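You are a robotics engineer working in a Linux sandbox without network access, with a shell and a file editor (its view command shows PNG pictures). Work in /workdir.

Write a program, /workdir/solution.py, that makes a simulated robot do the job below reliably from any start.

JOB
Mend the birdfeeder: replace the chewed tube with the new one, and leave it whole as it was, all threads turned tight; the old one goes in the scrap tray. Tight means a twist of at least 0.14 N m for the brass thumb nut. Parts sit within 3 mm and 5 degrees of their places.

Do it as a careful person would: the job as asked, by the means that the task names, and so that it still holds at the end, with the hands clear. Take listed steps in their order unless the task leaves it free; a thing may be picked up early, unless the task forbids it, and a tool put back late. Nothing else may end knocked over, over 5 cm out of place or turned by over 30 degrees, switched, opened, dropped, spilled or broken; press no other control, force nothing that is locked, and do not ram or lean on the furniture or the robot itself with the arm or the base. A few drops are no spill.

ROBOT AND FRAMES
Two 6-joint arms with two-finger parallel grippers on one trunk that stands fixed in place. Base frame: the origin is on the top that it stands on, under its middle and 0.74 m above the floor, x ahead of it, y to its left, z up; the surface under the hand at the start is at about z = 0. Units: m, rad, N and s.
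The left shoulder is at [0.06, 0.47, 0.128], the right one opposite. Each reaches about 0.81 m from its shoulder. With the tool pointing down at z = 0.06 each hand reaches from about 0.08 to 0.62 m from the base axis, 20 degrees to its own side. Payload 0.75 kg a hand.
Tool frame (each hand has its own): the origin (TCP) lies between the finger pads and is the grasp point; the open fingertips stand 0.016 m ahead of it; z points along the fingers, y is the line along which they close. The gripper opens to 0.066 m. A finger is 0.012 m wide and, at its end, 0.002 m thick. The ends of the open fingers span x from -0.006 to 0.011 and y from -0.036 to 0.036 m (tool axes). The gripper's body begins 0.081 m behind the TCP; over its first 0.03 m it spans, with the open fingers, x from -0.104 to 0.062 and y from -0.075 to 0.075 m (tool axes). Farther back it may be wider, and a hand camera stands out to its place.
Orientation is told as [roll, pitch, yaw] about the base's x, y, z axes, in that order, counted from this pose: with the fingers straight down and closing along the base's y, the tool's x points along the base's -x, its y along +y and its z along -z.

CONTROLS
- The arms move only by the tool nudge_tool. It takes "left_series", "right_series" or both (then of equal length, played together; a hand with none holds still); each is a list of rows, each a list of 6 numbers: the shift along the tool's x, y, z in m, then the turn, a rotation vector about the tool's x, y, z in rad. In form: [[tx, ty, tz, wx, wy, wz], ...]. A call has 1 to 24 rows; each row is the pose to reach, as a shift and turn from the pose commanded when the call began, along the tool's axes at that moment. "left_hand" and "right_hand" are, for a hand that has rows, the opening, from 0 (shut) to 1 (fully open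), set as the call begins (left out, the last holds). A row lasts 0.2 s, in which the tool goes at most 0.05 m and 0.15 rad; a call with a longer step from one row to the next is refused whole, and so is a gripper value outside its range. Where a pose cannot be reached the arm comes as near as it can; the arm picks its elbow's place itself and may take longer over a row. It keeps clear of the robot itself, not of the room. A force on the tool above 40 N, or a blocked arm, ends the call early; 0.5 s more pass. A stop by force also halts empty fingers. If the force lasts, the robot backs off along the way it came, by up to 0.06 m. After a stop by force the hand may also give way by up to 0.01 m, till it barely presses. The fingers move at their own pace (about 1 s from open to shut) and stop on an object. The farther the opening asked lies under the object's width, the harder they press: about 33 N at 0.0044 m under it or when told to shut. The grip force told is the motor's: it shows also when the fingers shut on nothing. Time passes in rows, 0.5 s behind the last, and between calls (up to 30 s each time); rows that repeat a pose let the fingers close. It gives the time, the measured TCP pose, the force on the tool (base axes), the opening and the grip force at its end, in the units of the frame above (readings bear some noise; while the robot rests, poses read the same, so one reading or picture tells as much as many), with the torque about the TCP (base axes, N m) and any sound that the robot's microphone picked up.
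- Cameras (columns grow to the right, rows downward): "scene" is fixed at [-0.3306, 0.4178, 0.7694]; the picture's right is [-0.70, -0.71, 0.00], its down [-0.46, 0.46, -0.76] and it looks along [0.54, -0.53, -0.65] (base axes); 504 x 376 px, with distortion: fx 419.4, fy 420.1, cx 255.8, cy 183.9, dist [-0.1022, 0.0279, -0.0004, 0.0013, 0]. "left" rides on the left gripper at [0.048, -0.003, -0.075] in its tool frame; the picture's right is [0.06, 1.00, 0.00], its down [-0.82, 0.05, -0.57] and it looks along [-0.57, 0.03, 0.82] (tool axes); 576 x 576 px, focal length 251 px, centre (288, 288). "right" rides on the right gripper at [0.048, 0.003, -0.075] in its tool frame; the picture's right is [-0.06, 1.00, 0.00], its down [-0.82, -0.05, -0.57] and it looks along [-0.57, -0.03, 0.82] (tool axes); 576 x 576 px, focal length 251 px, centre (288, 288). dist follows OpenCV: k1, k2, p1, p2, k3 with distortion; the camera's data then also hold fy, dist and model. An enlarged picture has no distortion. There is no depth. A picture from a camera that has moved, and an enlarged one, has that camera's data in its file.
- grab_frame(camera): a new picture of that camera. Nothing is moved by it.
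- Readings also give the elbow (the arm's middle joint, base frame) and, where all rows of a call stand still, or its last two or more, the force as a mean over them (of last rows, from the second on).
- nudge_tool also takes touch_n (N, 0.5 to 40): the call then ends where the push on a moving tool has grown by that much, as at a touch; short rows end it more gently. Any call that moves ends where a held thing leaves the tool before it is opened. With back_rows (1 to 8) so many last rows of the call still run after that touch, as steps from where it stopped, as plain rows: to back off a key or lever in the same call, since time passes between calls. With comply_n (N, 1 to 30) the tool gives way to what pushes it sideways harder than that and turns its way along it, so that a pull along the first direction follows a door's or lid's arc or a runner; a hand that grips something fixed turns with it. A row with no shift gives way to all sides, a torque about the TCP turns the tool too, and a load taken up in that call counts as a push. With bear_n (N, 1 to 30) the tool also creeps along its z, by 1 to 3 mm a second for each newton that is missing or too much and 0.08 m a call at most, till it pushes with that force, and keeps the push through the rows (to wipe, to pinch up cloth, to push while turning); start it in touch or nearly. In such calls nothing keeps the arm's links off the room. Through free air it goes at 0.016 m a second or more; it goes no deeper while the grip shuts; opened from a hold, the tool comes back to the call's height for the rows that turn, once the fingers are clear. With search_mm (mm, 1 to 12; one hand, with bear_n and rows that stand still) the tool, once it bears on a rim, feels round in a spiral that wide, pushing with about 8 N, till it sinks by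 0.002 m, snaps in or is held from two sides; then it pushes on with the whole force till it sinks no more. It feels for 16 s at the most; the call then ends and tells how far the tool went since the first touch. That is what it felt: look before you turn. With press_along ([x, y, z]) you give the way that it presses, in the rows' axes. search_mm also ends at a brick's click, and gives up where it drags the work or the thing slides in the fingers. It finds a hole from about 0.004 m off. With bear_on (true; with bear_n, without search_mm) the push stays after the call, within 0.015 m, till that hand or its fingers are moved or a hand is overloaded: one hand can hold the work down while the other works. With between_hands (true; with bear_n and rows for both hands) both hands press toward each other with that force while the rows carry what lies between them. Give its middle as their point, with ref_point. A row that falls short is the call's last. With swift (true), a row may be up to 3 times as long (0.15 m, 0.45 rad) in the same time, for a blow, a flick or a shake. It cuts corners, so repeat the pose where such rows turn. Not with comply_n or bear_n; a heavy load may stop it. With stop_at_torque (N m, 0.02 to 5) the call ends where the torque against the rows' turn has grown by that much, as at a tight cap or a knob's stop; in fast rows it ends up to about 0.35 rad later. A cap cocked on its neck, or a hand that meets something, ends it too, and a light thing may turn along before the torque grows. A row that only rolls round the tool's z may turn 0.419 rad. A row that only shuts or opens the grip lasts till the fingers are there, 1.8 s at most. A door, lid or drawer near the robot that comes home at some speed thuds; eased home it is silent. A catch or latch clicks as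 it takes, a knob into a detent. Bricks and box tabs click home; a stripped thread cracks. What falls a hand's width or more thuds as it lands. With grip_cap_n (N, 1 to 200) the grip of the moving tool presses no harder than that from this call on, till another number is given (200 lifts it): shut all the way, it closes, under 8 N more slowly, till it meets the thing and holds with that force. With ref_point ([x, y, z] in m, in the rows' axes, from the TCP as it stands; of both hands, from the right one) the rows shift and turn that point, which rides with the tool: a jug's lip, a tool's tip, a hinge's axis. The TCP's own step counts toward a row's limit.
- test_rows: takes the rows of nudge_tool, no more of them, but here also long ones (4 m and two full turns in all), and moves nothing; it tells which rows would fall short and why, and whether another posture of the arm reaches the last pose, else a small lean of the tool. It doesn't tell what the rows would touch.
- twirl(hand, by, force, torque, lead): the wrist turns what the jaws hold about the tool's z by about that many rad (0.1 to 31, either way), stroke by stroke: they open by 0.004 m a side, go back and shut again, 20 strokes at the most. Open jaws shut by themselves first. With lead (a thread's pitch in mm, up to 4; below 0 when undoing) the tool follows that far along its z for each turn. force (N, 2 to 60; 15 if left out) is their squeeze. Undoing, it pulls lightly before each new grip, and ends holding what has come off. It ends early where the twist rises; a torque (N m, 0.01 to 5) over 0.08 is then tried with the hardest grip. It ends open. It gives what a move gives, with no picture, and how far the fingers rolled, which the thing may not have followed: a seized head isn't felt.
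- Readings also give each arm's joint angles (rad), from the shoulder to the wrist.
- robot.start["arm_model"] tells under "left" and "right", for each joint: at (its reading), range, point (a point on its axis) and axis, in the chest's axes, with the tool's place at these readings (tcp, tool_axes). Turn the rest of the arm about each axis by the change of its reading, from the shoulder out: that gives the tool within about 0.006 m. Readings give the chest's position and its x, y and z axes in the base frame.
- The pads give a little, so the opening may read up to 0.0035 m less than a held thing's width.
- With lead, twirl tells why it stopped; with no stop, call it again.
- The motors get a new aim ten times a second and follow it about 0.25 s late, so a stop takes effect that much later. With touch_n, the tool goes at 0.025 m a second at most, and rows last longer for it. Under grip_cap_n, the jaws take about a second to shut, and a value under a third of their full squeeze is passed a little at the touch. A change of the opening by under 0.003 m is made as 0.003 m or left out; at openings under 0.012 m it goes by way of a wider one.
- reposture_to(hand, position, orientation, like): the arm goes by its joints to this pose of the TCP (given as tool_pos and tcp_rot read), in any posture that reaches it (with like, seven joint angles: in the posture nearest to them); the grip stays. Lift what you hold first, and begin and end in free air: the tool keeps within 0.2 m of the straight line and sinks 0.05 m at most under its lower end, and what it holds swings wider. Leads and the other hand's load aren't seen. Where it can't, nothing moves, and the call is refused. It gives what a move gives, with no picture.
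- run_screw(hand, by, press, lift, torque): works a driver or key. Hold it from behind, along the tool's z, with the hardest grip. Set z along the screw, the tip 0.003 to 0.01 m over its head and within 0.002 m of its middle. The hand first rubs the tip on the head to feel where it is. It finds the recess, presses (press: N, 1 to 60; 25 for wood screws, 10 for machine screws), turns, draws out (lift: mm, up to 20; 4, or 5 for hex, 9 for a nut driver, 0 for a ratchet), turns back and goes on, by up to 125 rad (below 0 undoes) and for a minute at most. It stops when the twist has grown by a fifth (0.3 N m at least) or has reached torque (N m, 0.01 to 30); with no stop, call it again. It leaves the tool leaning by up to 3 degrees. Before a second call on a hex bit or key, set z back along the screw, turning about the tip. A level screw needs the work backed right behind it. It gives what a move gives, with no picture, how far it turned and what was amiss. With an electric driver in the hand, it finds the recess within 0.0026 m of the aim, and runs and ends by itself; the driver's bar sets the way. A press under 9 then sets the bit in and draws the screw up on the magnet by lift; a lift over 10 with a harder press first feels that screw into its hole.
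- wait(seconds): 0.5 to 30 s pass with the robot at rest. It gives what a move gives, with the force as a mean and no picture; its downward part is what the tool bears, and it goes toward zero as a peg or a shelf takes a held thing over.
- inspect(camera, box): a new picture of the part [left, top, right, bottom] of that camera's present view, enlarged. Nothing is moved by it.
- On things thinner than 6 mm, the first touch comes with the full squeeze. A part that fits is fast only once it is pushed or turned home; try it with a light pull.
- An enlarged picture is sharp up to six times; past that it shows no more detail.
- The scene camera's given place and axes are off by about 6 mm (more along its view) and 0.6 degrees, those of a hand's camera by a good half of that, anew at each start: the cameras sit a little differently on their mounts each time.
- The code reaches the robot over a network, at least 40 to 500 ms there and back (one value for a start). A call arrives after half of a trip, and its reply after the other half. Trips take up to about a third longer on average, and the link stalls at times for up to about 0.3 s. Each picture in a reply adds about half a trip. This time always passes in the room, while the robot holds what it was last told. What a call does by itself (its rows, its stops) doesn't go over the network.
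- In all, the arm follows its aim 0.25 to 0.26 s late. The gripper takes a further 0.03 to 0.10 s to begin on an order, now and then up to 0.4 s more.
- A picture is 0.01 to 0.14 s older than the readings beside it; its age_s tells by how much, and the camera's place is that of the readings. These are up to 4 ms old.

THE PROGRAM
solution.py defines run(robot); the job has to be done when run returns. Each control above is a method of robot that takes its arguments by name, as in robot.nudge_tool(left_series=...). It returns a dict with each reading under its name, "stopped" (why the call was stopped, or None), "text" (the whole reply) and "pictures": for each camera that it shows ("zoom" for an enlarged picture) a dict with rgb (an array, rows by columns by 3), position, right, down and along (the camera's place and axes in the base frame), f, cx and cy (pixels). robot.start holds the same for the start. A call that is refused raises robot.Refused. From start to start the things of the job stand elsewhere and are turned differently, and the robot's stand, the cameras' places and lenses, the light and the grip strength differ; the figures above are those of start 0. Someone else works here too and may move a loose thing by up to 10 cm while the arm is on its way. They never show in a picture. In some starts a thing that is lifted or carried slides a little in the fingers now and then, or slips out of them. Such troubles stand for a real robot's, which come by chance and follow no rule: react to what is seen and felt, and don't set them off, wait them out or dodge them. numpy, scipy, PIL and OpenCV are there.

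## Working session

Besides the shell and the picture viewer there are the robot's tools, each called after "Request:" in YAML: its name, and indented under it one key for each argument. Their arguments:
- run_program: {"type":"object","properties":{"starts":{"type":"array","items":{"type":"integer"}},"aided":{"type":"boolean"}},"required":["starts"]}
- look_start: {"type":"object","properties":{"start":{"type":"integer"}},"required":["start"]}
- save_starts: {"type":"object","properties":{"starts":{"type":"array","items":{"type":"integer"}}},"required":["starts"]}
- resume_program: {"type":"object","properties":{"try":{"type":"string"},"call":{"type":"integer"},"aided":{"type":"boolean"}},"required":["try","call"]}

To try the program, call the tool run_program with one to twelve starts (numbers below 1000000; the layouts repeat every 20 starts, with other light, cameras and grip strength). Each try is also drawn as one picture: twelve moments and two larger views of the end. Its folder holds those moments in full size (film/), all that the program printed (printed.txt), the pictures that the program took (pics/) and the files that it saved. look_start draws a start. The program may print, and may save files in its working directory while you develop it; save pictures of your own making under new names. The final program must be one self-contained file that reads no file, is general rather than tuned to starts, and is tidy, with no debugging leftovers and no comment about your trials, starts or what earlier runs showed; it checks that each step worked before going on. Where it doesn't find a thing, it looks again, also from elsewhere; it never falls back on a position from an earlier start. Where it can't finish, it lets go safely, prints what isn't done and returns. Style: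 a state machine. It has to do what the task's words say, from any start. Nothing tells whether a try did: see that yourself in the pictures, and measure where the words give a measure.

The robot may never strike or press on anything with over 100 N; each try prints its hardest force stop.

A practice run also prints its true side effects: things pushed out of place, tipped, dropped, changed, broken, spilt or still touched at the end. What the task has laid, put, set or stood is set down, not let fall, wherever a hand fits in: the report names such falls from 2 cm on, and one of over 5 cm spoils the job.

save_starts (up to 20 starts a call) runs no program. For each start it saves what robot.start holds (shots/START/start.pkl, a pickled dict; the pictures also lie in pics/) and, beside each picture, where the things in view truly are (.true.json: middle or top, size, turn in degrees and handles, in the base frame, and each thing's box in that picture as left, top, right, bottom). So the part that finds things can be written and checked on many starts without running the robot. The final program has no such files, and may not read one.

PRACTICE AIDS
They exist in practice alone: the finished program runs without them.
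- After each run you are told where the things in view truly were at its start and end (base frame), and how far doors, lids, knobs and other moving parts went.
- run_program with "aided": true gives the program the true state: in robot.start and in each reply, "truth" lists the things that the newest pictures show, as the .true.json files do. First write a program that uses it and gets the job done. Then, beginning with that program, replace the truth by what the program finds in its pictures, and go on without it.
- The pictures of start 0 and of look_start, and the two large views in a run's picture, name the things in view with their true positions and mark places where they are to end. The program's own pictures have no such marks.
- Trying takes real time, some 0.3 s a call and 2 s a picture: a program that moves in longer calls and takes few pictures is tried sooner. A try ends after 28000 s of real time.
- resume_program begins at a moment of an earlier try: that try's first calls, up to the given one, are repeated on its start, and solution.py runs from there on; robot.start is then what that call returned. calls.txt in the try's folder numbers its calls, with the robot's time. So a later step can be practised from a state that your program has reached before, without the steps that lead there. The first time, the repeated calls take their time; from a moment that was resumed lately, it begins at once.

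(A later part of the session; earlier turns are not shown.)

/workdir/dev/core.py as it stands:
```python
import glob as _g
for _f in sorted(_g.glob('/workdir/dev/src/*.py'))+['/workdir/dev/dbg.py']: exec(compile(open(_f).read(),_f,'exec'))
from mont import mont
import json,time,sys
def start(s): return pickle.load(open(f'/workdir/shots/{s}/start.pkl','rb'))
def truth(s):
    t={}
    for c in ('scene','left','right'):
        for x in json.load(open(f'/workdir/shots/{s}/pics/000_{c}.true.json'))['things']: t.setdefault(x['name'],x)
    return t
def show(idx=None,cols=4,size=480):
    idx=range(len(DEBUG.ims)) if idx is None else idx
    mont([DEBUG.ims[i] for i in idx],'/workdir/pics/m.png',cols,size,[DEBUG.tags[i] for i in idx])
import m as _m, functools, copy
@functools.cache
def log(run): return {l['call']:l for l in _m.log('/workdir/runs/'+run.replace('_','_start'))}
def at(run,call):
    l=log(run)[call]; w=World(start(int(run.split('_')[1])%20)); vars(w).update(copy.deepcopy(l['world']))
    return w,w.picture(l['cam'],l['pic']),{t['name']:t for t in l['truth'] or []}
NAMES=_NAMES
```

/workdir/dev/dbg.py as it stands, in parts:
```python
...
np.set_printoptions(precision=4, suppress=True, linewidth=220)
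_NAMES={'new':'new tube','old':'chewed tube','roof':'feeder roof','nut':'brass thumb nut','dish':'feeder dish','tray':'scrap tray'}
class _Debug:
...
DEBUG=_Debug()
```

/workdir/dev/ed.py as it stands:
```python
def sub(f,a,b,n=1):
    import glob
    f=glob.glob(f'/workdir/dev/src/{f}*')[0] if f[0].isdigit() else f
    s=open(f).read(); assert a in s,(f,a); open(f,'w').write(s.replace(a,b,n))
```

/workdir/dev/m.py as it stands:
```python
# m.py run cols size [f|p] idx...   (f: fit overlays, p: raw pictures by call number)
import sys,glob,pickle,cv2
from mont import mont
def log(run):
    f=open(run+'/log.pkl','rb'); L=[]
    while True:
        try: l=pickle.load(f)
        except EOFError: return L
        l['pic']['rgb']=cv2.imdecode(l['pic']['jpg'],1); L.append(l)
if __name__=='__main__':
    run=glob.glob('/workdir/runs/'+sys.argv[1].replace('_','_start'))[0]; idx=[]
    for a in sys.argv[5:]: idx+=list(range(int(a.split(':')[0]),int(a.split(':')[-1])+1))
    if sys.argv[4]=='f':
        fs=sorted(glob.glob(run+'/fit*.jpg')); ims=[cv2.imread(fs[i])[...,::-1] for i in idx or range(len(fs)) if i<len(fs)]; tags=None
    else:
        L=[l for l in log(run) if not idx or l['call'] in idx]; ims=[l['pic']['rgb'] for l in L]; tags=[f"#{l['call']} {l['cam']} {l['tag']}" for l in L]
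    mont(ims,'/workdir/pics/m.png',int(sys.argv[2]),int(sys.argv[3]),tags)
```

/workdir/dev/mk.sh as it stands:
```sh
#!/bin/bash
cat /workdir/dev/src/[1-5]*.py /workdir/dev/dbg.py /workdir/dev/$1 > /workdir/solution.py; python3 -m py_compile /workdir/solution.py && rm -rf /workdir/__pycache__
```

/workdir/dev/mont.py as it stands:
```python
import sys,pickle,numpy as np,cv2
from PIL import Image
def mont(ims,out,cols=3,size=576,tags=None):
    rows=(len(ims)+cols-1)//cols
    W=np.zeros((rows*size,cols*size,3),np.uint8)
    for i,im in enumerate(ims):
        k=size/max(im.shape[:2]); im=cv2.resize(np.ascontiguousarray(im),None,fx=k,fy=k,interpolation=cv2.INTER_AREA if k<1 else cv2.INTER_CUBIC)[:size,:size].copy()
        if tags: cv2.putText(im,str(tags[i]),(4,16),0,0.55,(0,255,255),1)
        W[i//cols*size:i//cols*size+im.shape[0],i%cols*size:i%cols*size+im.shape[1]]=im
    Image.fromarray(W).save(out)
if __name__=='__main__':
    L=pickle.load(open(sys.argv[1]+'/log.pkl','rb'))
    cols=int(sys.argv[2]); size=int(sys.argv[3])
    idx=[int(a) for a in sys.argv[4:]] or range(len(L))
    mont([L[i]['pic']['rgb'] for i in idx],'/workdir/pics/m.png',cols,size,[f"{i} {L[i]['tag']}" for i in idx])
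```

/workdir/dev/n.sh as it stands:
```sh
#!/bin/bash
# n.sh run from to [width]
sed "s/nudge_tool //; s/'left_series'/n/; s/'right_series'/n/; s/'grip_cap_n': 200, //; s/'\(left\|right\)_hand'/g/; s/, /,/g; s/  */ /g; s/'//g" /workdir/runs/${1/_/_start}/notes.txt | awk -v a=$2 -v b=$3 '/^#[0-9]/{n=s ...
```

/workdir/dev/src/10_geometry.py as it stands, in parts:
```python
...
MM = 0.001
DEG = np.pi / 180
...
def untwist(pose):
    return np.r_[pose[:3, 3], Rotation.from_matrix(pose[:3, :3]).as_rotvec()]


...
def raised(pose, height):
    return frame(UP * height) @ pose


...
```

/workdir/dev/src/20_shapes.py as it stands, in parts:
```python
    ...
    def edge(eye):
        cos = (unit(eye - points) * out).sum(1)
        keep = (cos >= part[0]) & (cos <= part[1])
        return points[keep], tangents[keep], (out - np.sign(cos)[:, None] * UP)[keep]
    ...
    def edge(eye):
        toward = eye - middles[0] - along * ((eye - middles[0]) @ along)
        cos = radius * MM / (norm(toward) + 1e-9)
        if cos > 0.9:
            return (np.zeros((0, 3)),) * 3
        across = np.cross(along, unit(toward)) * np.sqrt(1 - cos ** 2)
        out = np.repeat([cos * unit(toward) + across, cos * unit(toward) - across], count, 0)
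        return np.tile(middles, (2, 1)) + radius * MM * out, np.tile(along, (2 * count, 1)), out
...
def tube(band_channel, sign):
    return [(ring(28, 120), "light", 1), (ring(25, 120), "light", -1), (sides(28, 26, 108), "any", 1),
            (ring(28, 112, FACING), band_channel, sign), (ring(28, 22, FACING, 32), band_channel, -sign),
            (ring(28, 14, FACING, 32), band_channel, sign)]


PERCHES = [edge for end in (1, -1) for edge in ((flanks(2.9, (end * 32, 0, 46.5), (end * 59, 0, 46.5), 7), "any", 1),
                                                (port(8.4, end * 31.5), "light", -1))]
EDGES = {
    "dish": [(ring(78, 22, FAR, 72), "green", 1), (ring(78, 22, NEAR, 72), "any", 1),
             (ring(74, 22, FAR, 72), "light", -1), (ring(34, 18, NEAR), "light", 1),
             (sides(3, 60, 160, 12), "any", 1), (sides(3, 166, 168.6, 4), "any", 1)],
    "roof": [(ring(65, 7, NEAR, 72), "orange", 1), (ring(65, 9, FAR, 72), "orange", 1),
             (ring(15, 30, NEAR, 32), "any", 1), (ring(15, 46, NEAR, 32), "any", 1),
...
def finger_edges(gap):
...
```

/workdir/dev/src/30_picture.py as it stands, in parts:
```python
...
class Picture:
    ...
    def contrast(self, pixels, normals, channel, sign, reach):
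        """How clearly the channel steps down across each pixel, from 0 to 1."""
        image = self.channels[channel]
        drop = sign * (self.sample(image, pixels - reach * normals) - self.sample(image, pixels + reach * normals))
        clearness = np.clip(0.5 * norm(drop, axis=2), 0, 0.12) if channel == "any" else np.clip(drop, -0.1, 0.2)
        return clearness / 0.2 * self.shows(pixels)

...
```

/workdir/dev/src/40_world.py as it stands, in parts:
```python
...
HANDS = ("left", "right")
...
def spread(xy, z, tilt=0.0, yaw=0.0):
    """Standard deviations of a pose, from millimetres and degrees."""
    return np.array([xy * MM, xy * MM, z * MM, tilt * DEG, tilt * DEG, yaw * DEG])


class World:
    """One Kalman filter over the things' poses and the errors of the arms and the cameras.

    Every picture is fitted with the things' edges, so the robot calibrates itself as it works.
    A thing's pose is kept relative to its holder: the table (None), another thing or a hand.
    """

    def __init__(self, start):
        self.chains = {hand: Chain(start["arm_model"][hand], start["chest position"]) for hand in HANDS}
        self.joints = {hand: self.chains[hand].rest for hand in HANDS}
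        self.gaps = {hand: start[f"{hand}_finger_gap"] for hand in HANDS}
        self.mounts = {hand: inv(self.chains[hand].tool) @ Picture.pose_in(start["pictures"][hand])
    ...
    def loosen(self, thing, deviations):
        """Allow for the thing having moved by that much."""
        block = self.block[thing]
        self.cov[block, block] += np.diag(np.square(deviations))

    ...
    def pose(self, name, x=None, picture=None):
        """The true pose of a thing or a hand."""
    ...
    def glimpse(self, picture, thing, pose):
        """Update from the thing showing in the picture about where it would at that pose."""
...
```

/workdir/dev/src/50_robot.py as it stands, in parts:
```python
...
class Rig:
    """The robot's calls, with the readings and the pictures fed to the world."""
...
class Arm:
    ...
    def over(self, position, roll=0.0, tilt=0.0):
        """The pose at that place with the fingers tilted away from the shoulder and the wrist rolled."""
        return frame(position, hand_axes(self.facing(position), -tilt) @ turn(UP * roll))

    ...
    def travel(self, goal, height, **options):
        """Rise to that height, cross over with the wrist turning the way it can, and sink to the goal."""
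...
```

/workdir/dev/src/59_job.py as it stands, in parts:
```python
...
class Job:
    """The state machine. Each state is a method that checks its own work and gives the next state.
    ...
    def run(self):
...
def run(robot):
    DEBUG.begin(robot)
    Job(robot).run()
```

```bash
cd /workdir/dev; cat > k.sh <<'E'
#!/bin/bash
# k.sh run from to [width]: states, troubles, sightings
./n.sh $1 $2 $3 ${4:-170} | grep -E '^==|sighting|TROUBLE|text:' | sed 's/dish.*\] \(nut\|roof\|new\|old\):/\1:/; s/ dish:.*//'
E
chmod +x k.sh; ./n.sh 014_11 0 44 | grep -E 'match|sight'; echo; ./k.sh 014_3 215 262; echo; ./n.sh 014_19 258 300 150 | grep -v inspect; grep -h 'sighting' /workdir/runs/014_start*/notes.txt | awk '{print $2,$3,$4}' | sort | uniq | tr '\n' ';' | sed 's/left/L/g; s/right/R/g'
```

```text
 match left 0 #3 SURVEY None left:1.00
 match right 1 #4 SURVEY None right:0.94
 sighting dish right 0.748 [130. 45. 0.]
 match right 2 #13 SURVEY None dish:0.99 old:0.68 roof:0.96 nut:0.80
 match left 3 #15 SURVEY None dish:0.97 old:0.67 roof:0.88 nut:0.92
 match right 4 #17 SURVEY None dish:0.98 old:0.68 roof:0.96 nut:0.84
 match scene 5 #19 SURVEY None dish:0.91 old:0.61 roof:0.95 nut:0.90
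 sighting tray right 0.803 [ 140. -240. 0.]
 match right 6 #23 SURVEY None tray:1.00
 sighting new right 0.537 [ 11. 168. 0.]
 match right 7 #27 SURVEY None new:0.95
 match right 8 #29 CALIBRATE None dish:0.14 old:0.09 roof:0.10 nut:0.00
 match right 9 #29 CALIBRATE None dish:0.15 old:0.09 roof:0.09
 match right 10 #29 CALIBRATE None dish:0.14 old:0.14
 match right 11 #29 CALIBRATE None dish:0.15
 match right 12 #31 CALIBRATE None dish:0.14 old:0.18 roof:0.19 nut:0.12
 match right 13 #31 CALIBRATE None dish:0.10 old:0.13 roof:0.20
 match right 14 #31 CALIBRATE None old:0.16 roof:0.22
 match right 15 #31 CALIBRATE None roof:0.32
 match left 16 #33 CALIBRATE None dish:0.25 old:0.35 roof:0.12 nut:0.10
 match left 17 #33 CALIBRATE None dish:0.20 old:0.24 roof:0.11
 match left 18 #33 CALIBRATE None dish:0.19 old:0.28
 match left 19 #33 CALIBRATE None old:0.32
 match left 20 #35 CALIBRATE None dish:0.16 old:0.19 roof:0.49 nut:0.24
 match left 21 #35 CALIBRATE None old:0.15 roof:0.47 nut:0.24
 match left 22 #35 CALIBRATE None roof:0.49 nut:0.24
 match left 23 #35 CALIBRATE None roof:0.49
 match left 24 #40 CALIBRATE None roof:0.05 nut:0.14 dish:0.00
 match left 25 #40 CALIBRATE None roof:0.08 nut:0.14
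 match left 26 #40 CALIBRATE None nut:0.14
 match left 27 #42 CALIBRATE None roof:0.04 nut:0.06 dish:0.04
 match left 28 #42 CALIBRATE None nut:0.12 dish:0.00
 match left 29 #42 CALIBRATE None nut:0.10
 match left 30 #44 CALIBRATE None roof:0.12 nut:0.20 dish:0.06
 match left 31 #44 CALIBRATE None roof:0.12 nut:0.12
 match left 32 #44 CALIBRATE None roof:0.13

== CHOOSE new >new:[151,28,66] y-89.0 t0
== REACH roof >roof:[347,396,23] y-32.0 t0
TROUBLE the roof is not where it was
== RECOVER roof >roof:[304,344,23] y-33.0 t0
== SEARCH roof >roof:[304,344,23] y-33.0 t0
 sighting roof left 0.723 [305. 345. 0.]
== CHOOSE roof >roof:[304,344,23] y-33.0 t0
== REACH roof >roof:[304,344,23] y-33.0 t0
== GRASP roof >roof:[304,344,23] y-33.0 t0
== LIFT roof >roof:[304,343,23] y-33.0 t0
 text: stopped in row 10 (left hand): the held thing left the tool; the commanded pose is now the measured one
TROUBLE the left hand was stopped: stopped in row 10 (left hand): the held thing left the tool; the commanded pose is now the measured one
== RECOVER roof >roof:[351,331,23] y-37.0 t0
== SEARCH roof >roof:[351,331,23] y-37.0 t0
 sighting roof left 0.770 [350. 335. 0.]
== CHOOSE roof >roof:[351,331,23] y-37.0 t0
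== REACH roof >roof:[351,331,23] y-37.0 t0
== GRASP roof >roof:[351,331,23] y-37.0 t0
== LIFT roof >roof:[351,331,23] y-37.0 t0
== CARRY roof >roof:[351,329,209] y-37.0 t0
== LOWER roof >roof:[148,32,209] y-87.0 t0

#258 grab_frame {camera: left}
#259 grab_frame {camera: right}
#260 grab_frame {camera: scene}
 sighting nut right 0.864 [ 194. -528. 0.]
 match right 145 #261 SEARCH nut nut:0.78
== CHOOSE nut >dish c261 t430 est [ 194.1 -527.6 20.3] y0 t0.0 dish [154.1 -24.3] nut:[186,-530,19] y145.0 t0 dish:[152,-27,86] y91.0 t0
== REACH nut >dish c261 t430 est [ 194.1 -527.6 20.3] y0 t0.0 dish [154.1 -24.3] nut:[186,-530,19] y145.0 t0 dish:[152,-27,86] y91.0 t0
#262 t435.7 right {g: 1.0,n: 13} p [ 193.6 -527.6 114.3] roll 0.157 F [-0.3,-0.6,-2.3] T [-0.08,-0.11,-0.01] gap 66.0 0.100 
 match right 146 #263 REACH nut nut:0.64
#264 t437.5 right {g: 0.606,n: 5} p [ 192.6 -527.2 64.6] roll 0.151 F [-1.3,1.9,-1.3] T [-0.06,0.0,0.01] gap 40.0 0.100 
 match right 147 #265 REACH nut nut:0.77
== GRASP nut >dish c265 t438 est [ 194.1 -527.3 20.4] y0 t0.0 dish [154.1 -24.3] nut:[186,-530,19] y145.0 t0 dish:[152,-27,86] y91.0 t0
 miss [-1.4 0.1 4.7]
#266 t440.4 right {n: 11} p [ 194.6 -527.5 60.2] roll 0.155 F [-0.8,0.5,-1.4] T [-0.05,0.02,0.02] gap 40.0 0.100 
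 miss [ 0.5 -0.2 0.3]
#267 t441.8 right {n: 10} p [ 194.7 -527.9 45. ] roll 0.146 F [0.2,0.8,5.8] T [0.02,0.15,0.0] gap 40.0 0.100 
 text: right hand out of reach,approached as far as the arm can: row 4 (row 4: the arm would meet the robots body; short by 0.005 m and 0.0 rad)
 match right 148 #268 GRASP nut nut:0.74
 miss [ 0. -0.9 21. ]
#269 t442.9 right {n: 11} p [ 194.5 -527.8 44.8] roll 0.146 F [-1.3,1.1,3.5] T [0.01,0.19,0.02] gap 40.0 0.200 
 text: right hand out of reach,approached as far as the arm can: row 1 (row 1: the arm would meet the robots body; short by 0.004 m and 0.052 rad)
 miss [-0.2 -0.8 20.8]
#270 t443.6 right {n: 11} p [ 194.3 -527.8 44.7] roll 0.145 F [-1.5,1.6,4.7] T [0.01,0.16,0.01] gap 40.0 0.100 
 text: right hand out of reach,approached as far as the arm can: row 1 (row 1: the arm would meet the robots body; short by 0.004 m and 0.052 rad)
 miss [-0.4 -0.8 20.7]
#271 t444.4 right {n: 11} p [ 194.2 -527.7 44.5] roll 0.146 F [-1.6,1.3,4.0] T [0.01,0.13,0.02] gap 40.0 0.100 
 text: right hand out of reach,approached as far as the arm can: row 1 (row 1: the arm would meet the robots body; short by 0.005 m and 0.052 rad)
 miss [-0.5 -0.7 20.5]
#272 t445.2 right {n: 11} p [ 193.8 -527.7 43.6] roll 0.144 F [-3.0,0.3,3.1] T [0.05,0.03,0.0] gap 40.0 0.000 
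 text: right hand out of reach,approached as far as the arm can: row 1 (row 1: the arm would meet the robots body; short by 0.004 m and 0.052 rad)
 miss [-0.9 -0.6 19.6]
#273 t445.9 right {n: 11} p [ 193.7 -527.6 43.5] roll 0.145 F [-2.1,-0.2,2.8] T [0.04,0.02,0.0] gap 40.0 0.000 
 text: right hand out of reach,approached as far as the arm can: row 1 (row 1: the arm would meet the robots body; short by 0.004 m and 0.052 rad)
#274 t447.5 right {g: 0.0,n: 2} p [ 193.6 -527.5 43.3] roll 0.145 F [1.2,-0.9,4.3] T [0.02,0.0,-0.03] gap 3.2 33.000 
TROUBLE the fingers closed to 3.2 mm instead of on the thumb nut
== RECOVER nut >dish c274 t448 est [ 194.7 -527.1 20.5] y0 t0.0 dish [154.1 -24.2] nut:[185,-531,19] y148.0 t0 dish:[152,-27,86] y91.0 t0
#275 t448.9 right {g: 0.606,n: 2} p [ 193.4 -527.4 43.2] roll 0.145 F [0.3,-0.5,1.6] T [-0.02,0.02,0.0] gap 40.2 0.100 
#276 t451.5 right {n: 10} p [ 194.9 -526.2 249. ] roll 0.161 F [-1.3,1.4,-2.3] T [-0.08,-0.07,-0.03] gap 40.2 0.100 
== CHOOSE nut >dish c276 t452 est [ 194.7 -527.1 20.5] y0 t0.0 dish [154.1 -24.2] nut:[185,-531,19] y148.0 t0 dish:[152,-27,86] y91.0 t0
== REACH nut >dish c276 t452 est [ 194.7 -527.1 20.5] y0 t0.0 dish [154.1 -24.2] nut:[185,-531,19] y148.0 t0 dish:[152,-27,86] y91.0 t0
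#277 t454.6 right {g: 1.0,n: 11} p [ 191.3 -525.4 120.6] roll 0.161 F [-1.2,3.1,0.2] T [0.02,0.12,-0.02] gap 66.0 0.000 
 match right 149 #278 REACH nut nut:0.59
#279 t456.4 right {g: 0.606,n: 5} p [ 191.6 -527.5 67.4] roll 0.147 F [-1.4,1.7,-0.9] T [-0.05,0.04,-0.04] gap 40.0 0.100 
 match right 150 #280 REACH nut nut:0.71
== GRASP nut >dish c280 t456 est [ 193.2 -527.7 20.5] y0 t0.0 dish [154.1 -24.3] nut:[185,-531,19] y148.0 t0 dish:[152,-27,86] y91.0 t0
 miss [-1.7 0.2 7.4]
#281 t459.4 right {n: 11} p [ 193.6 -527.1 61. ] roll 0.161 F [-1.7,0.6,-1.9] T [-0.06,-0.14,0.03] gap 40.0 0.100 
 miss [0.3 0.6 1.1]
#282 t460.8 right {n: 10} p [ 192.9 -527.4 46.6] roll 0.149 F [-0.3,0.7,4.6] T [0.03,0.14,-0.04] gap 40.0 0.000 
 text: right hand out of reach,approached as far as the arm can: row 4 (row 4: the arm would meet the robots body; short by 0.005 m and 0.0 rad)
TROUBLE the right hand fell short of its goal
== RECOVER nut >dish c282 t461 est [ 193.2 -527.7 20.5] y0 t0.0 dish [154.1 -24.3] nut:[185,-531,19] y148.0 t0 dish:[152,-27,86] y91.0 t0
#283 t461.7 right {g: 0.606,n: 2} p [ 192.7 -527.3 46.4] roll 0.149 F [-0.3,2.2,4.1] T [0.03,0.16,0.01] gap 40.0 0.200 
#284 t464.3 right {n: 10} p [ 192. -527.7 236.5] roll 0.142 F [0.3,0.3,0.5] T [0.0,0.05,-0.02] gap 40.0 0.100 
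== CHOOSE nut >dish c284 t464 est [ 193.2 -527.7 20.5] y0 t0.0 dish [154.1 -24.3] nut:[185,-531,19] y148.0 t0 dish:[152,-27,86] y91.0 t0
== REACH nut >dish c284 t464 est [ 193.2 -527.7 20.5] y0 t0.0 dish [154.1 -24.3] nut:[185,-531,19] y148.0 t0 dish:[152,-27,86] y91.0 t0
#285 t467.1 right {g: 1.0,n: 11} p [ 191.3 -528.2 111.5] roll 0.144 F [0.4,0.4,-0.5] T [-0.05,-0.03,0.05] gap 66.0 0.100 
 match right 151 #286 REACH nut nut:0.61
#287 t468.9 right {g: 0.606,n: 5} p [ 192.2 -529.8 63.4] roll 0.130 F [-2.8,0.3,-0.7] T [-0.04,0.02,0.01] gap 40.0 0.100 
 match right 152 #288 REACH nut nut:0.71
== GRASP nut >dish c288 t469 est [ 193.4 -527.8 20.4] y0 t0.0 dish [154.1 -24.2] nut:[185,-531,19] y148.0 t0 dish:[152,-27,86] y91.0 t0
 miss [-1.2 -2. 3.5]
#289 t471.8 right {n: 11} p [ 192.2 -525.8 58.3] roll 0.162 F [-1.4,1.8,-0.1] T [-0.01,0.05,0.0] gap 40.0 0.000 
 miss [-1.2 2. -1.6]
#290 t474.6 right {n: 11} p [ 194.5 -528. 59.7] roll 0.150 F [1.2,-0.4,-1.1] T [-0.04,-0.1,0.0] gap 40.0 0.000 
 miss [ 1.2 -0.2 -0.2]
#291 t476.0 right {n: 9} p [ 195.1 -527.5 44.6] roll 0.155 F [-0.4,0.5,4.2] T [0.09,0.14,-0.01] gap 40.0 0.100 
 text: right hand out of reach,approached as far as the arm can: row 4 (row 4: the arm would meet the robots body; short by 0.008 m and 0.0 rad)
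 match right 153 #292 GRASP nut nut:0.66
 miss [ 1.5 0.2 20.7]
#293 t476.9 right {n: 11} p [ 194.9 -527.4 44.4] roll 0.155 F [-1.0,0.3,4.6] T [0.12,0.16,0.01] gap 40.0 0.200 
 text: right hand out of reach,approached as far as the arm can: row 1 (row 1: the arm would meet the robots body; short by 0.005 m and 0.052 rad)
 miss [ 1.3 0.3 20.5]
#294 t477.7 right {n: 11} p [ 194.8 -527.4 44.3] roll 0.155 F [-2.3,1.2,3.9] T [0.08,0.16,-0.01] gap 40.0 0.000 
 text: right hand out of reach,approached as far as the arm can: row 1 (row 1: the arm would meet the robots body; short by 0.005 m and 0.052 rad)
 miss [ 1.2 0.3 20.4]
#295 t478.5 right {n: 11} p [ 194.7 -527.3 44.2] roll 0.157 F [-1.9,-0.2,4.2] T [0.05,0.11,-0.03] gap 40.0 0.000 
 text: right hand out of reach,approached as far as the arm can: row 1 (row 1: the arm would meet the robots body; short by 0.004 m and 0.052 rad)
 miss [ 1.1 0.4 20.3]
#296 t479.3 right {n: 11} p [ 194.6 -527.3 44.1] roll 0.157 F [-1.9,1.5,3.4] T [0.1,0.1,-0.02] gap 40.0 0.000 
 text: right hand out of reach,approached as far as the arm can: row 1 (row 1: the arm would meet the robots body; short by 0.005 m and 0.052 rad)
 miss [ 1. 0.4 20.2]
#297 t480.1 right {n: 11} p [ 194.6 -527.3 44. ] roll 0.157 F [-0.4,0.0,3.7] T [0.09,0.11,-0.06] gap 40.0 0.100 
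 text: right hand out of reach,approached as far as the arm can: row 1 (row 1: the arm would meet the robots body; short by 0.004 m and 0.052 rad)
#298 t481.6 right {g: 0.0,n: 2} p [ 194. -527.4 43.1] roll 0.154 F [-3.0,0.0,3.8] T [0.07,0.01,-0.04] gap 3.2 33.400 
TROUBLE the fingers closed to 3.2 mm instead of on the thumb nut
== RECOVER nut >dish c298 t482 est [ 193.5 -527.7 20.4] y0 t0.0 dish [154.1 -24.2] nut:[185,-531,19] y148.0 t0 dish:[152,-27,86] y91.0 t0
#299 t483.0 right {g: 0.606,n: 2} p [ 193.9 -527.3 43. ] roll 0.155 F [-2.0,-0.1,1.3] T [0.01,0.06,0.01] gap 40.2 0.000 
#300 t485.6 right {n: 10} p [ 193.1 -529. 248.5] roll 0.138 F [-1.1,-0.3,-1.9] T [-0.1,-0.05,0.05] gap 40.2 0.200 
== CHOOSE nut >dish c300 t486 est [ 193.5 -527.7 20.4] y0 t0.0 dish [154.1 -24.2] nut:[185,-531,19] y148.0 t0 dish:[152,-27,86] y91.0 t0
== REACH nut >dish c300 t486 est [ 193.5 -527.7 20.4] y0 t0.0 dish [154.1 -24.2] nut:[185,-531,19] y148.0 t0 dish:[152,-27,86] y91.0 t0
dish L 0.717;dish L 0.754;dish L 0.757;dish L 0.760;dish L 0.761;dish L 0.766;dish L 0.787;dish L 0.791;dish R 0.712;dish R 0.748;dish R 0.749;dish R 0.755;dish R 0.756;dish R 0.766;dish R 0.768;dish R 0.772;dish R 0.773;dish R 0.793;dish scene 0.699;dish scene 0.705;dish scene 0.733;dish scene 0.758;dish scene 0.764;dish scene 0.780;new L 0.487;new L 0.489;new L 0.499;new L 0.507;new L 0.514;new L 0.518;new L 0.532;new L 0.555;new L 0.563;new L 0.566;new L 0.568;new L 0.582;new L 0.595;new L 0.596;new L 0.606;new L 0.610;new L 0.624;new L 0.632;new L 0.669;new L 0.751;new R 0.448;new R 0.484;new R 0.537;new R 0.906;nut R 0.864;roof L 0.723;roof L 0.770;tray L 0.851;tray L 0.855;tray R 0.734;tray R 0.744;tray R 0.755;tray R 0.759;tray R 0.767;tray R 0.770;tray R 0.799;tray R 0.803;tray R 0.810;tray R 0.813;tray R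 0.823;tray R 0.826;tray R 0.829;tray R 0.836;tray R 0.837;tray R 0.840;tray R 0.844;tray R 0.845;tray R 0.846;tray R 0.850;tray R 0.860;
```

```bash
cd /workdir/dev; python3 m.py 014_11 4 400 f 2 3 4 5 6 7 8 16; python3 - <<'E'
from core import *
for c in (13,14,15,16,17,18,19,20,23,24,27,29):
    w,p,t=at('014_11',c); print(c,p.camera,w.pose('dish')[:3,3]*1e3,np.round(w.x[w.block['left joints']]/DEG,1),np.round(w.x[w.block['right joints']]/DEG,1),np.round(w.x[w.block['scene camera']]*1e3))
E
```

```text
13 right [130.  45.  -0.] [ 0.  0.  0.  0. -0.  0.] [0. 0. 0. 0. 0. 0.] [0. 0. 0. 0. 0. 0.]
14 left [105.2274  32.4619  -0.0036] [ 0.  0.  0.  0. -0.  0.] [ 0.3  0.  -0.1  0.5  1.  -2.3] [ 0.  0.  0.  0.  0. -0.]
15 left [106.1992  32.5331  -0.0033] [ 0.3  0.1  0.2  2.7  1.2 -1.5] [ 0.1  0.  -0.1  0.5  1.  -2.4] [ 0. -0.  0.  0.  0.  0.]
16 right [107.2052  28.5159   0.0095] [ 0.8 -0.9  0.3  1.6  1.4 -3.7] [-0.3 -0.5  0.2  0.4  1.3 -2.8] [-0.  0.  0.  0. -0.  0.]
17 right [107.2052  28.5159   0.0095] [ 0.8 -0.9  0.3  1.6  1.4 -3.7] [-0.3 -0.5  0.2  0.4  1.3 -2.8] [-0.  0.  0.  0. -0.  0.]
18 scene [106.9197  28.662    0.0098] [ 0.8 -0.9  0.3  1.6  1.4 -3.7] [-0.4 -0.5  0.2  0.4  1.3 -2.9] [ 0.  0.  0.  0.  0. -0.]
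19 scene [107.5623  28.5016   0.0138] [ 0.7 -0.9  0.3  1.6  1.4 -3.7] [-0.5 -0.5  0.2  0.4  1.3 -3. ] [  2.   4.  -0. -16.   8.  -1.]
20 left [109.5514  27.2934   0.0135] [ 0.4 -0.7  0.1  1.5  1.3 -3.9] [-1.  -0.5  0.2  0.3  1.3 -3.4] [  8.  14. -26. -13.   8.  17.]
23 right [109.5514  27.2934   0.0135] [ 0.4 -0.7  0.1  1.5  1.3 -3.9] [-1.  -0.5  0.2  0.3  1.3 -3.4] [  8.  14. -26. -13.   8.  17.]
24 left [109.5321  27.2857   0.0191] [ 0.4 -0.7  0.1  1.5  1.3 -3.9] [-1.  -0.5  0.2  0.3  1.3 -3.4] [  8.  14. -26. -13.   8.  17.]
27 right [109.5321  27.2857   0.0191] [ 0.4 -0.7  0.1  1.5  1.3 -3.9] [-1.  -0.5  0.2  0.3  1.3 -3.4] [  8.  14. -26. -13.   8.  17.]
29 right [109.6409  27.3881   0.0259] [ 0.4 -0.7  0.1  1.5  1.3 -3.9] [-1.  -0.6  0.2  0.3  1.3 -3.5] [  8.  14. -26. -13.   7.  17.]
```

View /workdir/pics/m.png

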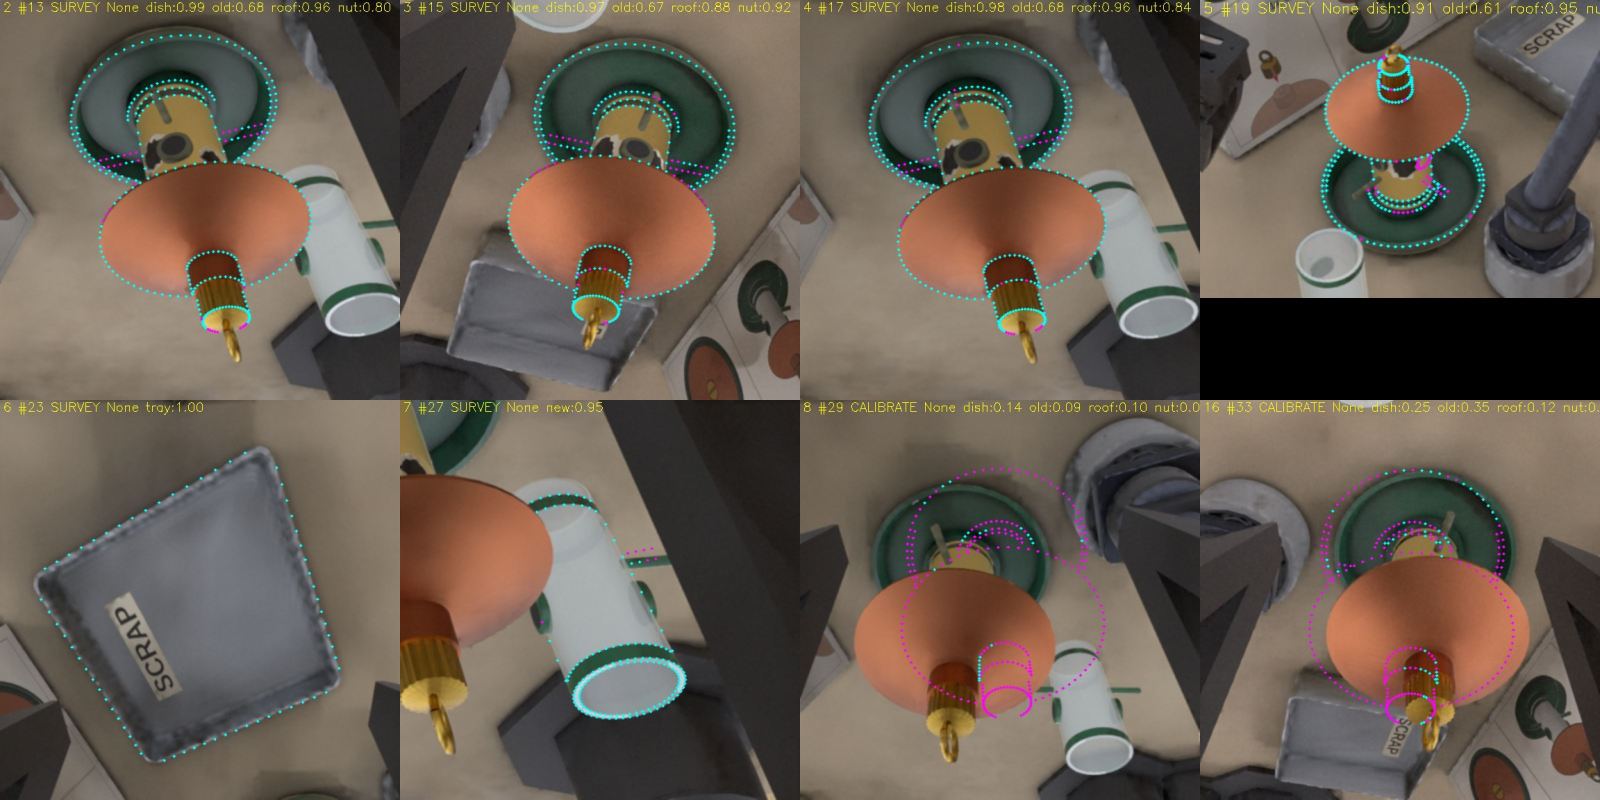

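```bash
cd /workdir/dev; cat > rp.py <<'E'
from core import *
import core
def replay(run,upto=('survey','calibrate')):
    L=log(run); calls=iter(sorted(L))
    class R:
        start=start(int(run.split('_')[1])%20)
        Refused=KeyError
    job=Job(R()); w=job.world
    w.mounts=L[min(L)]['world']['mounts']
    def picture(camera,centre=None,radius=0):
        nonlocal pending
        l=L[next(calls)]
        w.joints=dict(l['world']['joints']); w.gaps=dict(l['world']['gaps'])
        return w.picture(l['cam'],l['pic'])
    pending=None
    job.rig.picture=picture
    for a in job.rig.arms.values(): a.travel=lambda *a,**k:None
    out=[]
    for s in upto:
        try: getattr(job,s)()
        except Trouble as e: print(e)
        tr=np.array(truth(int(run.split('_')[1])%20)['feeder roof']['centre'])
        b=w.block['dish']
        out.append(f"{np.round((w.pose('dish')[:2,3]-tr[:2])*1e3,1)} sd{np.round(np.sqrt(np.diag(w.cov[b,b]))[:2]*1e3,1)}")
    DEBUG.ims.clear(); DEBUG.tags.clear()
    return job,out
if __name__=='__main__':
    for s in sys.argv[1:]:
        job,out=replay('014_'+s); w=job.world
        L=log('014_'+s); w2,_,t=at('014_'+s,min(c for c in L if c>44)); tr=np.array(truth(int(s))['feeder roof']['centre'])
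        print(s,*out,'was',np.round((w2.pose('dish')[:2,3]-tr[:2])*1e3,1),np.round(w.x[w.block['left joints']]/DEG,1),np.round(w.x[w.block['right joints']]/DEG,1),flush=True); log.cache_clear()
E
python3 - <<'E'
from ed import sub
sub('20','''    "old": tube("light", -1) + PERCHES,
    "new": tube("green", 1) + PERCHES,''','''    "old": tube("light", -1),
    "new": tube("green", 1),''')
sub('40','''    def outline(self, picture, things, x):''','''    def edges_of(self, thing, picture):
        """A tube's perches count only once it is known which way they point."""
        if thing in HANDS:
            return finger_edges(picture.gap)
        return EDGES[thing] + PERCHES * (thing in self.perches_known)

    def outline(self, picture, things, x, only=None):''')
sub('40','finger_edges(picture.gap) if thing in HANDS else EDGES[thing]:','only or self.edges_of(thing, picture):')
sub('40','''"seen": seen[keep], "shape": shape})''','''"seen": seen[keep]})''')
sub('40','self.holder, self.base = {}, {}','self.holder, self.base, self.perches_known = {}, {}, set()')
sub('40','''        round_edges = [edge for edge in EDGES[thing] if edge not in PERCHES]
''','')
sub('40','2 * MM, round_edges)','2 * MM, PERCHES)')
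sub('40','''        self.loosen(thing, spread(0, 0, 0, 3))
''','''        self.loosen(thing, spread(0, 0, 0, 5))
        self.perches_known.add(thing)
''')
sub('40','reach, leave_out=()):','reach, only=None):')
sub('40','''            for edge in trial.outline(picture, things, trial.x):
                if all(edge["shape"] is not shape for shape, _, _ in leave_out):
                    pixels = picture.pixels(edge["seen"] + (shifts @ eye[:3, :3])[:, None])
                    across = np.maximum(reach * picture.f / edge["seen"][:, 2], 1.3)[:, None]
                    score += picture.contrast(pixels, edge["normals"], edge["channel"], edge["sign"], across).sum(1)
                    count += len(across)
''','''            for edge in trial.outline(picture, things, trial.x, only):
                pixels = picture.pixels(edge["seen"] + (shifts @ eye[:3, :3])[:, None])
                across = np.maximum(reach * picture.f / edge["seen"][:, 2], 1.3)[:, None]
                score += picture.contrast(pixels, edge["normals"], edge["channel"], edge["sign"], across).sum(1)
                count += len(across)
''')
sub('40','attitudes, leave_out=()):','attitudes):')
sub('40','0.65 * pitch, leave_out)','0.65 * pitch)')
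sub('55','radius, attitudes, PERCHES)]','radius, attitudes)]')
sub('55','''        world.glimpse(picture, thing, pose)
''','''        world.perches_known.discard(thing)
        world.glimpse(picture, thing, pose)
''')
E
(OMP_NUM_THREADS=1 python3 rp.py 11 1 2 3 4 5 > /tmp/a.txt 2>&1 & OMP_NUM_THREADS=1 python3 rp.py 6 7 8 9 10 19 > /tmp/b.txt 2>&1; wait); cat /tmp/a.txt /tmp/b.txt
```

```text
11 [-13.2  -2.3] sd[5.1 2.4] [-3.5 -0.5] sd[2.4 0.6] was [-150.  -30.] [-0.6 -0.9  0.2  1.4  0.7  2.4] [ 0.1 -0.5 -0.   0.3  1.3  5.1]
1 [2.9 1.1] sd[4.6 2. ] [ 7.2 -1.3] sd[2.8 0.8] was [12.5 -0.1] [ 0.3 -0.3  0.1  0.1 -2.4  1.2] [-0.7 -0.7 -0.1  0.2 -0.1 -1.5]
2 [-0.7 -2.4] sd[5.  2.4] [ 5.9 -1.6] sd[2.4 0.7] was [-6.9 -3.6] [-1.  -0.6 -0.   2.5 -1.   1. ] [ 1.2 -0.1 -0.3 -3.  -1.8  2.3]
3 [ 1.9 -1.2] sd[4.5 2. ] [3.1 0.2] sd[2.7 0.7] was [8.6 1.1] [-0.  -0.3 -0.1 -0.6 -0.4  1.5] [ 1.5  0.4 -0.7 -4.4 -0.9  2. ]
4 [ 7.1 -0.6] sd[4.4 2.4] [5.8 0.4] sd[2.3 0.6] was [-5.2  1.5] [-1.4 -0.2 -0.1  1.9  0.8 -0.1] [-1.1 -0.8  0.4  2.6 -1.6 -1.5]
5 [0.  1.6] sd[5.1 2.4] [3.1 0.9] sd[2.5 0.6] was [-3.2  0. ] [-1.9 -0.8  0.2  3.   1.   3.2] [-2.5 -1.   0.5  6.2  1.2 -5.1]
6 [0.4 1. ] sd[6.5 3.2] [3.1 2.8] sd[2.6 0.7] was [10.5  3.7] [ 1.2 -0.4 -0.  -3.1 -1.7  1.5] [-0.8 -0.4 -0.1  2.4 -1.1  0.2]
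7 [ 8.5 -2.6] sd[6.9 2.5] [ 1.6 -1.7] sd[2.6 0.6] was [-7.  -2.6] [ 0.1 -0.6 -0.1  1.4 -1.6 -1.4] [ 0.2  0.2 -0.2 -2.3  1.  -1.5]
8 [-0.5  0. ] sd[5.  2.4] [-3.2  0.4] sd[2.4 0.7] was [-7.1 -0.4] [ 1.5 -0.1 -0.5 -2.1 -0.2  0.7] [ 0.2  0.5 -1.1 -2.   2.3  0.6]
9 [ 3.2 -0. ] sd[5.  2.4] [1.9 0.3] sd[2.4 0.6] was [-10.9  -0.9] [ 0.4 -0.4 -0.3 -1.2 -0.3 -2.1] [ 0.  -0.2 -0.6 -0.4  0.2  3.4]
10 [-2.1  3.2] sd[4.9 2.4] [-1.1  2.4] sd[2.5 0.6] was [-16.2   0.6] [ 1.7  0.1 -0.2 -2.8 -1.4 -0.4] [-1.4 -0.2 -0.8  2.5  2.6 -1. ]
19 [2.2 2.8] sd[5.1 2.4] [2.1 3.1] sd[2.4 0.6] was [-3.1  3.7] [ 0.8  0.2 -0.4 -3.8  0.8  1.3] [ 0.4 -0.5  0.3  1.8 -2.7 -2. ]
```

```bash
cd /workdir/dev; cat > e8.py <<'E'

def run(robot):
    rig=Rig(robot); a=rig.arms['left']
    a.travel(a.over(np.array([.3,.47,.25])),.25)
    def test(p,show=False):
        r=robot.test_rows(left_series=[untwist(inv(a.pose)@q).tolist() for q in (raised(p,.15),p)])
        if show: print({k:v for k,v in r.items() if k not in('pictures',)})
        return r['text']
    test(a.over(np.array([.3,.47,.02])),True); test(a.over(np.array([.19,.47,.02])),True); test(a.over(np.array([.7,.47,.02])),True)
    ok=test(a.over(np.array([.3,.47,.02])))
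    for z in (.02,.05,.1):
        for hd in (0,-70):
            for roll,tilt in ((0,0),(1.57,0),(2.9,0),(0,-.35),(0,.35)):
                for r in np.arange(.22,.07,-.01):
                    if test(a.over(np.array([.06+r*np.cos(hd*DEG),.47+r*np.sin(hd*DEG),z]),roll,tilt))[:25]!=ok[:25]: break
                print(z,hd,roll,tilt,round(r,2),end=' | ')
            print()
    for z in (.02,.19):
        for roll in (0,1.57,2.9):
            for y in np.arange(.2,.05,-.01):
                if test(a.over(np.array([y*.128,y,z]),roll))[:25]!=ok[:25]: break
            print('post',z,roll,round(y,2),end=' | ')
E
./mk.sh e8.py; ./n.sh 014_3 240 256 150 | grep -v -E 'inspect|match|miss'
```

```text
#240 t407.1 left {n: 6} p [308.2 343.8 237.7] roll -0.076 F [-1.6,1.3,-1.8] T [0.01,-0.11,0.0] gap 48.3 0.000 
== SEARCH roof >dish c240 t407 est [306.6 345.1 23. ] y0 t0.0 dish [152. 29.7] roof:[351,331,23] y-37.0 t0 dish:[150,29,86] y-90.0 t0
#241 grab_frame {camera: left}
#242 grab_frame {camera: right}
#243 grab_frame {camera: scene}
 sighting roof left 0.770 [350. 335. 0.]
== CHOOSE roof >dish c244 t407 est [351.4 331.8 22.7] y0 t0.0 dish [152. 29.8] roof:[351,331,23] y-37.0 t0 dish:[150,29,86] y-90.0 t0
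== REACH roof >dish c244 t407 est [351.4 331.8 22.7] y0 t0.0 dish [152. 29.8] roof:[351,331,23] y-37.0 t0 dish:[150,29,86] y-90.0 t0
#245 t413.7 left {g: 1.0,n: 10} p [353.1 330.7 139.5] roll -0.104 F [-0.7,0.8,-2.8] T [-0.03,-0.15,0.01] gap 65.9 0.000 
#247 t415.6 left {g: 0.727,n: 5} p [354.5 330.5 87.5] roll -0.109 F [-2.2,-0.1,-2.7] T [-0.07,-0.19,-0.01] gap 48.0 0.100 
== GRASP roof >dish c248 t416 est [352.1 331. 23.1] y0 t0.0 dish [152. 29.8] roof:[351,331,23] y-37.0 t0 dish:[150,29,86] y-90.0 t0
#249 t418.4 left {n: 10} p [354.4 329.8 49.2] roll -0.109 F [-1.5,-0.9,-1.7] T [-0.05,-0.2,-0.02] gap 48.0 0.100 
#251 t420.1 left {g: 0.0,n: 2} p [354.6 329.8 49.3] roll -0.108 F [3.4,-1.6,0.0] T [0.09,0.24,0.0] gap 29.1 32.700 
== LIFT roof >dish c251 t420 est [352.1 330.8 23.1] y0 t0.0 dish [152. 29.7] roof:[351,331,23] y-37.0 t0 dish:[150,29,86] y-90.0 t0
#252 t424.5 left {n: 19} p [354.6 328.7 235.7] roll -0.100 F [5.1,-2.5,1.3] T [0.07,0.21,0.0] gap 29.1 32.700 
== CARRY roof >dish c253 t424 est [352.4 330.1 209.7] y0 t0.0 dish [152. 29.7] roof:[351,329,209] y-37.0 t0 dish:[150,29,86] y-90.0 t0
#254 t429.2 left {n: 19} p [150.7 29.9 235.5] roll 0.031 F [-0.5,2.8,-3.6] T [-0.04,0.08,-0.03] gap 28.5 33.200 
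== LOWER roof >dish c256 t429 est [150. 32.5 209.6] y-45 t0.1 dish [151.9 29.2] roof:[148,32,209] y-87.0 t0 dish:[150,29,86] y-90.0 t0
```

Request:
run_program:
  starts: [0]
  aided: true

```text
start 0: the program ran to its end; ended at 127 s after 315 calls; force stops 0; side effects: none; picture: runs/015_start0/film.png
truly, at the start (base frame, m): new tube middle [0.173, 0.26, 0.06], turned -116.0 degrees; feeder roof middle [0.15, 0.03, 0.142], turned -90.0 degrees; brass thumb nut middle [0.15, 0.03, 0.184], turned -90.0 degrees; chewed tube middle [0.15, 0.03, 0.066], turned -90.0 degrees; scrap top [0.15, -0.24, 0.004], turned -90.0 degrees; bird seed carton middle [0.53, 0.4, 0.095], turned -78.0 degrees; feeder dish middle [0.15, 0.03, 0.086], turned -90.0 degrees; feeder leaflet middle [0.462, -0.042, 0.133], turned -73.0 degrees; scrap tray middle [0.15, -0.24, 0.02], turned -90.0 degrees
truly, at the end (base frame, m): new tube middle [0.173, 0.26, 0.06], turned -116.0 degrees; feeder roof middle [0.15, 0.03, 0.142], turned -90.0 degrees; brass thumb nut middle [0.15, 0.03, 0.184], turned -90.0 degrees; chewed tube middle [0.15, 0.03, 0.066], turned -90.0 degrees; scrap top [0.15, -0.24, 0.004], turned -90.0 degrees; bird seed carton middle [0.53, 0.4, 0.095], turned -78.0 degrees; scrap tray middle [0.15, -0.24, 0.02], turned -90.0 degrees
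, -0.24, 0.004], 'size': [0.164, 0.174], 'yaw': -90.0}, {'name': 'bird seed carton', 'centre': [0.53, 0.4, 0.095], 'size': [0.13, 0.07, 0.19], 'yaw': -78.0, 'tilt': 0, 'foot_top_z': [0.0, 0.19]}, {'name': 'scrap tray', 'centre': [0.15, -0.24, 0.02], 'size': [0.17, 0.18, 0.04], 'yaw': -90.0, 'tilt': 0, 'foot_top_z': [0.0, 0.04]}]}
{'stopped': None, 'text': 'left hand would fall short: row 1, 2 (row 1: the arm is stretched; short by 0.098 m and 0.0 rad; no clear posture reaches the last pose from here; it does with the tool turned by [0.0, -0.524, 0.0] rad about the base axes)', 'left hand would fall short': 'row 1, 2 (row 1: the arm is stretched; short by 0.098 m and 0.0 rad; no clear posture reaches the last pose from here; it does with the tool turned by [0.0, -0.524, 0.0] rad about the base axes)', 'truth': [{'name': 'new tube', 'centre': [0.173, 0.26, 0.06], 'size': [0.122, 0.056, 0.12], 'yaw': -116.0, 'tilt': 0, 'foot_top_z': [0.0, 0.12]}, {'name': 'feeder roof', 'centre': [0.15, 0.03, 0.142], 'size': [0.13, 0.13, 0.046], 'yaw': -90.0, 'tilt': 0, 'foot_top_z': [0.119, 0.165]}, {'name': 'brass thumb nut', 'centre': [0.15, 0.03, 0.184], 'size': [0.026, 0.026, 0.038], 'yaw': -90.0, 'tilt': 0, 'foot_top_z': [0.165, 0.203]}, {'name': 'chewed tube', 'centre': [0.15, 0.03, 0.066], 'size': [0.122, 0.056, 0.12], 'yaw': -90.0, 'tilt': 0, 'foot_top_z': [0.006, 0.126]}, {'name': 'scrap', 'top': [0.15, -0.24, 0.004], 'size': [0.164, 0.174], 'yaw': -90.0}, {'name': 'bird seed carton', 'centre': [0.53, 0.4, 0.095], 'size': [0.13, 0.07, 0.19], 'yaw': -78.0, 'tilt': 0, 'foot_top_z': [0.0, 0.19]}, {'name': 'scrap tray', 'centre': [0.15, -0.24, 0.02], 'size': [0.17, 0.18, 0.04], 'yaw': -90.0, 'tilt': 0, 'foot_top_z': [0.0, 0.04]}]}
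0.02 0 0 0 0.13 | 0.02 0 1.57 0 0.17 | 0.02 0 2.9 0 0.14 | 0.02 0 0 -0.35 0.12 | 0.02 0 0 0.35 0.19 | 
0.02 -70 0 0 0.13 | 0.02 -70 1.57 0 0.16 | 0.02 -70 2.9 0 0.22 | 0.02 -70 0 -0.35 0.12 | 0.02 -70 0 0.35 0.19 | 
0.05 0 0 0 0.12 | 0.05 0 1.57 0 0.16 | 0.05 0 2.9 0 0.13 | 0.05 0 0 -0.35 0.12 | 0.05 0 0 0.35 0.14 | 
0.05 -70 0 0 0.12 | 0.05 -70 1.57 0 0.16 | 0.05 -70 2.9 0 0.22 | 0.05 -70 0 -0.35 0.12 | 0.05 -70 0 0.35 0.14 | 
0.1 0 0 0 0.08 | 0.1 0 1.57 0 0.1 | 0.1 0 2.9 0 0.08 | 0.1 0 0 -0.35 0.08 | 0.1 0 0 0.35 0.1 | 
0.1 -70 0 0 0.1 | 0.1 -70 1.57 0 0.12 | 0.1 -70 2.9 0 0.22 | 0.1 -70 0 -0.35 0.1 | 0.1 -70 0 0.35 0.1 | 
post 0.02 0 0.13 | post 0.02 1.57 0.2 | post 0.02 2.9 0.2 | post 0.19 0 0.05 | post 0.19 1.57 0.2 | post 0.19 2.9 0.2 |
```

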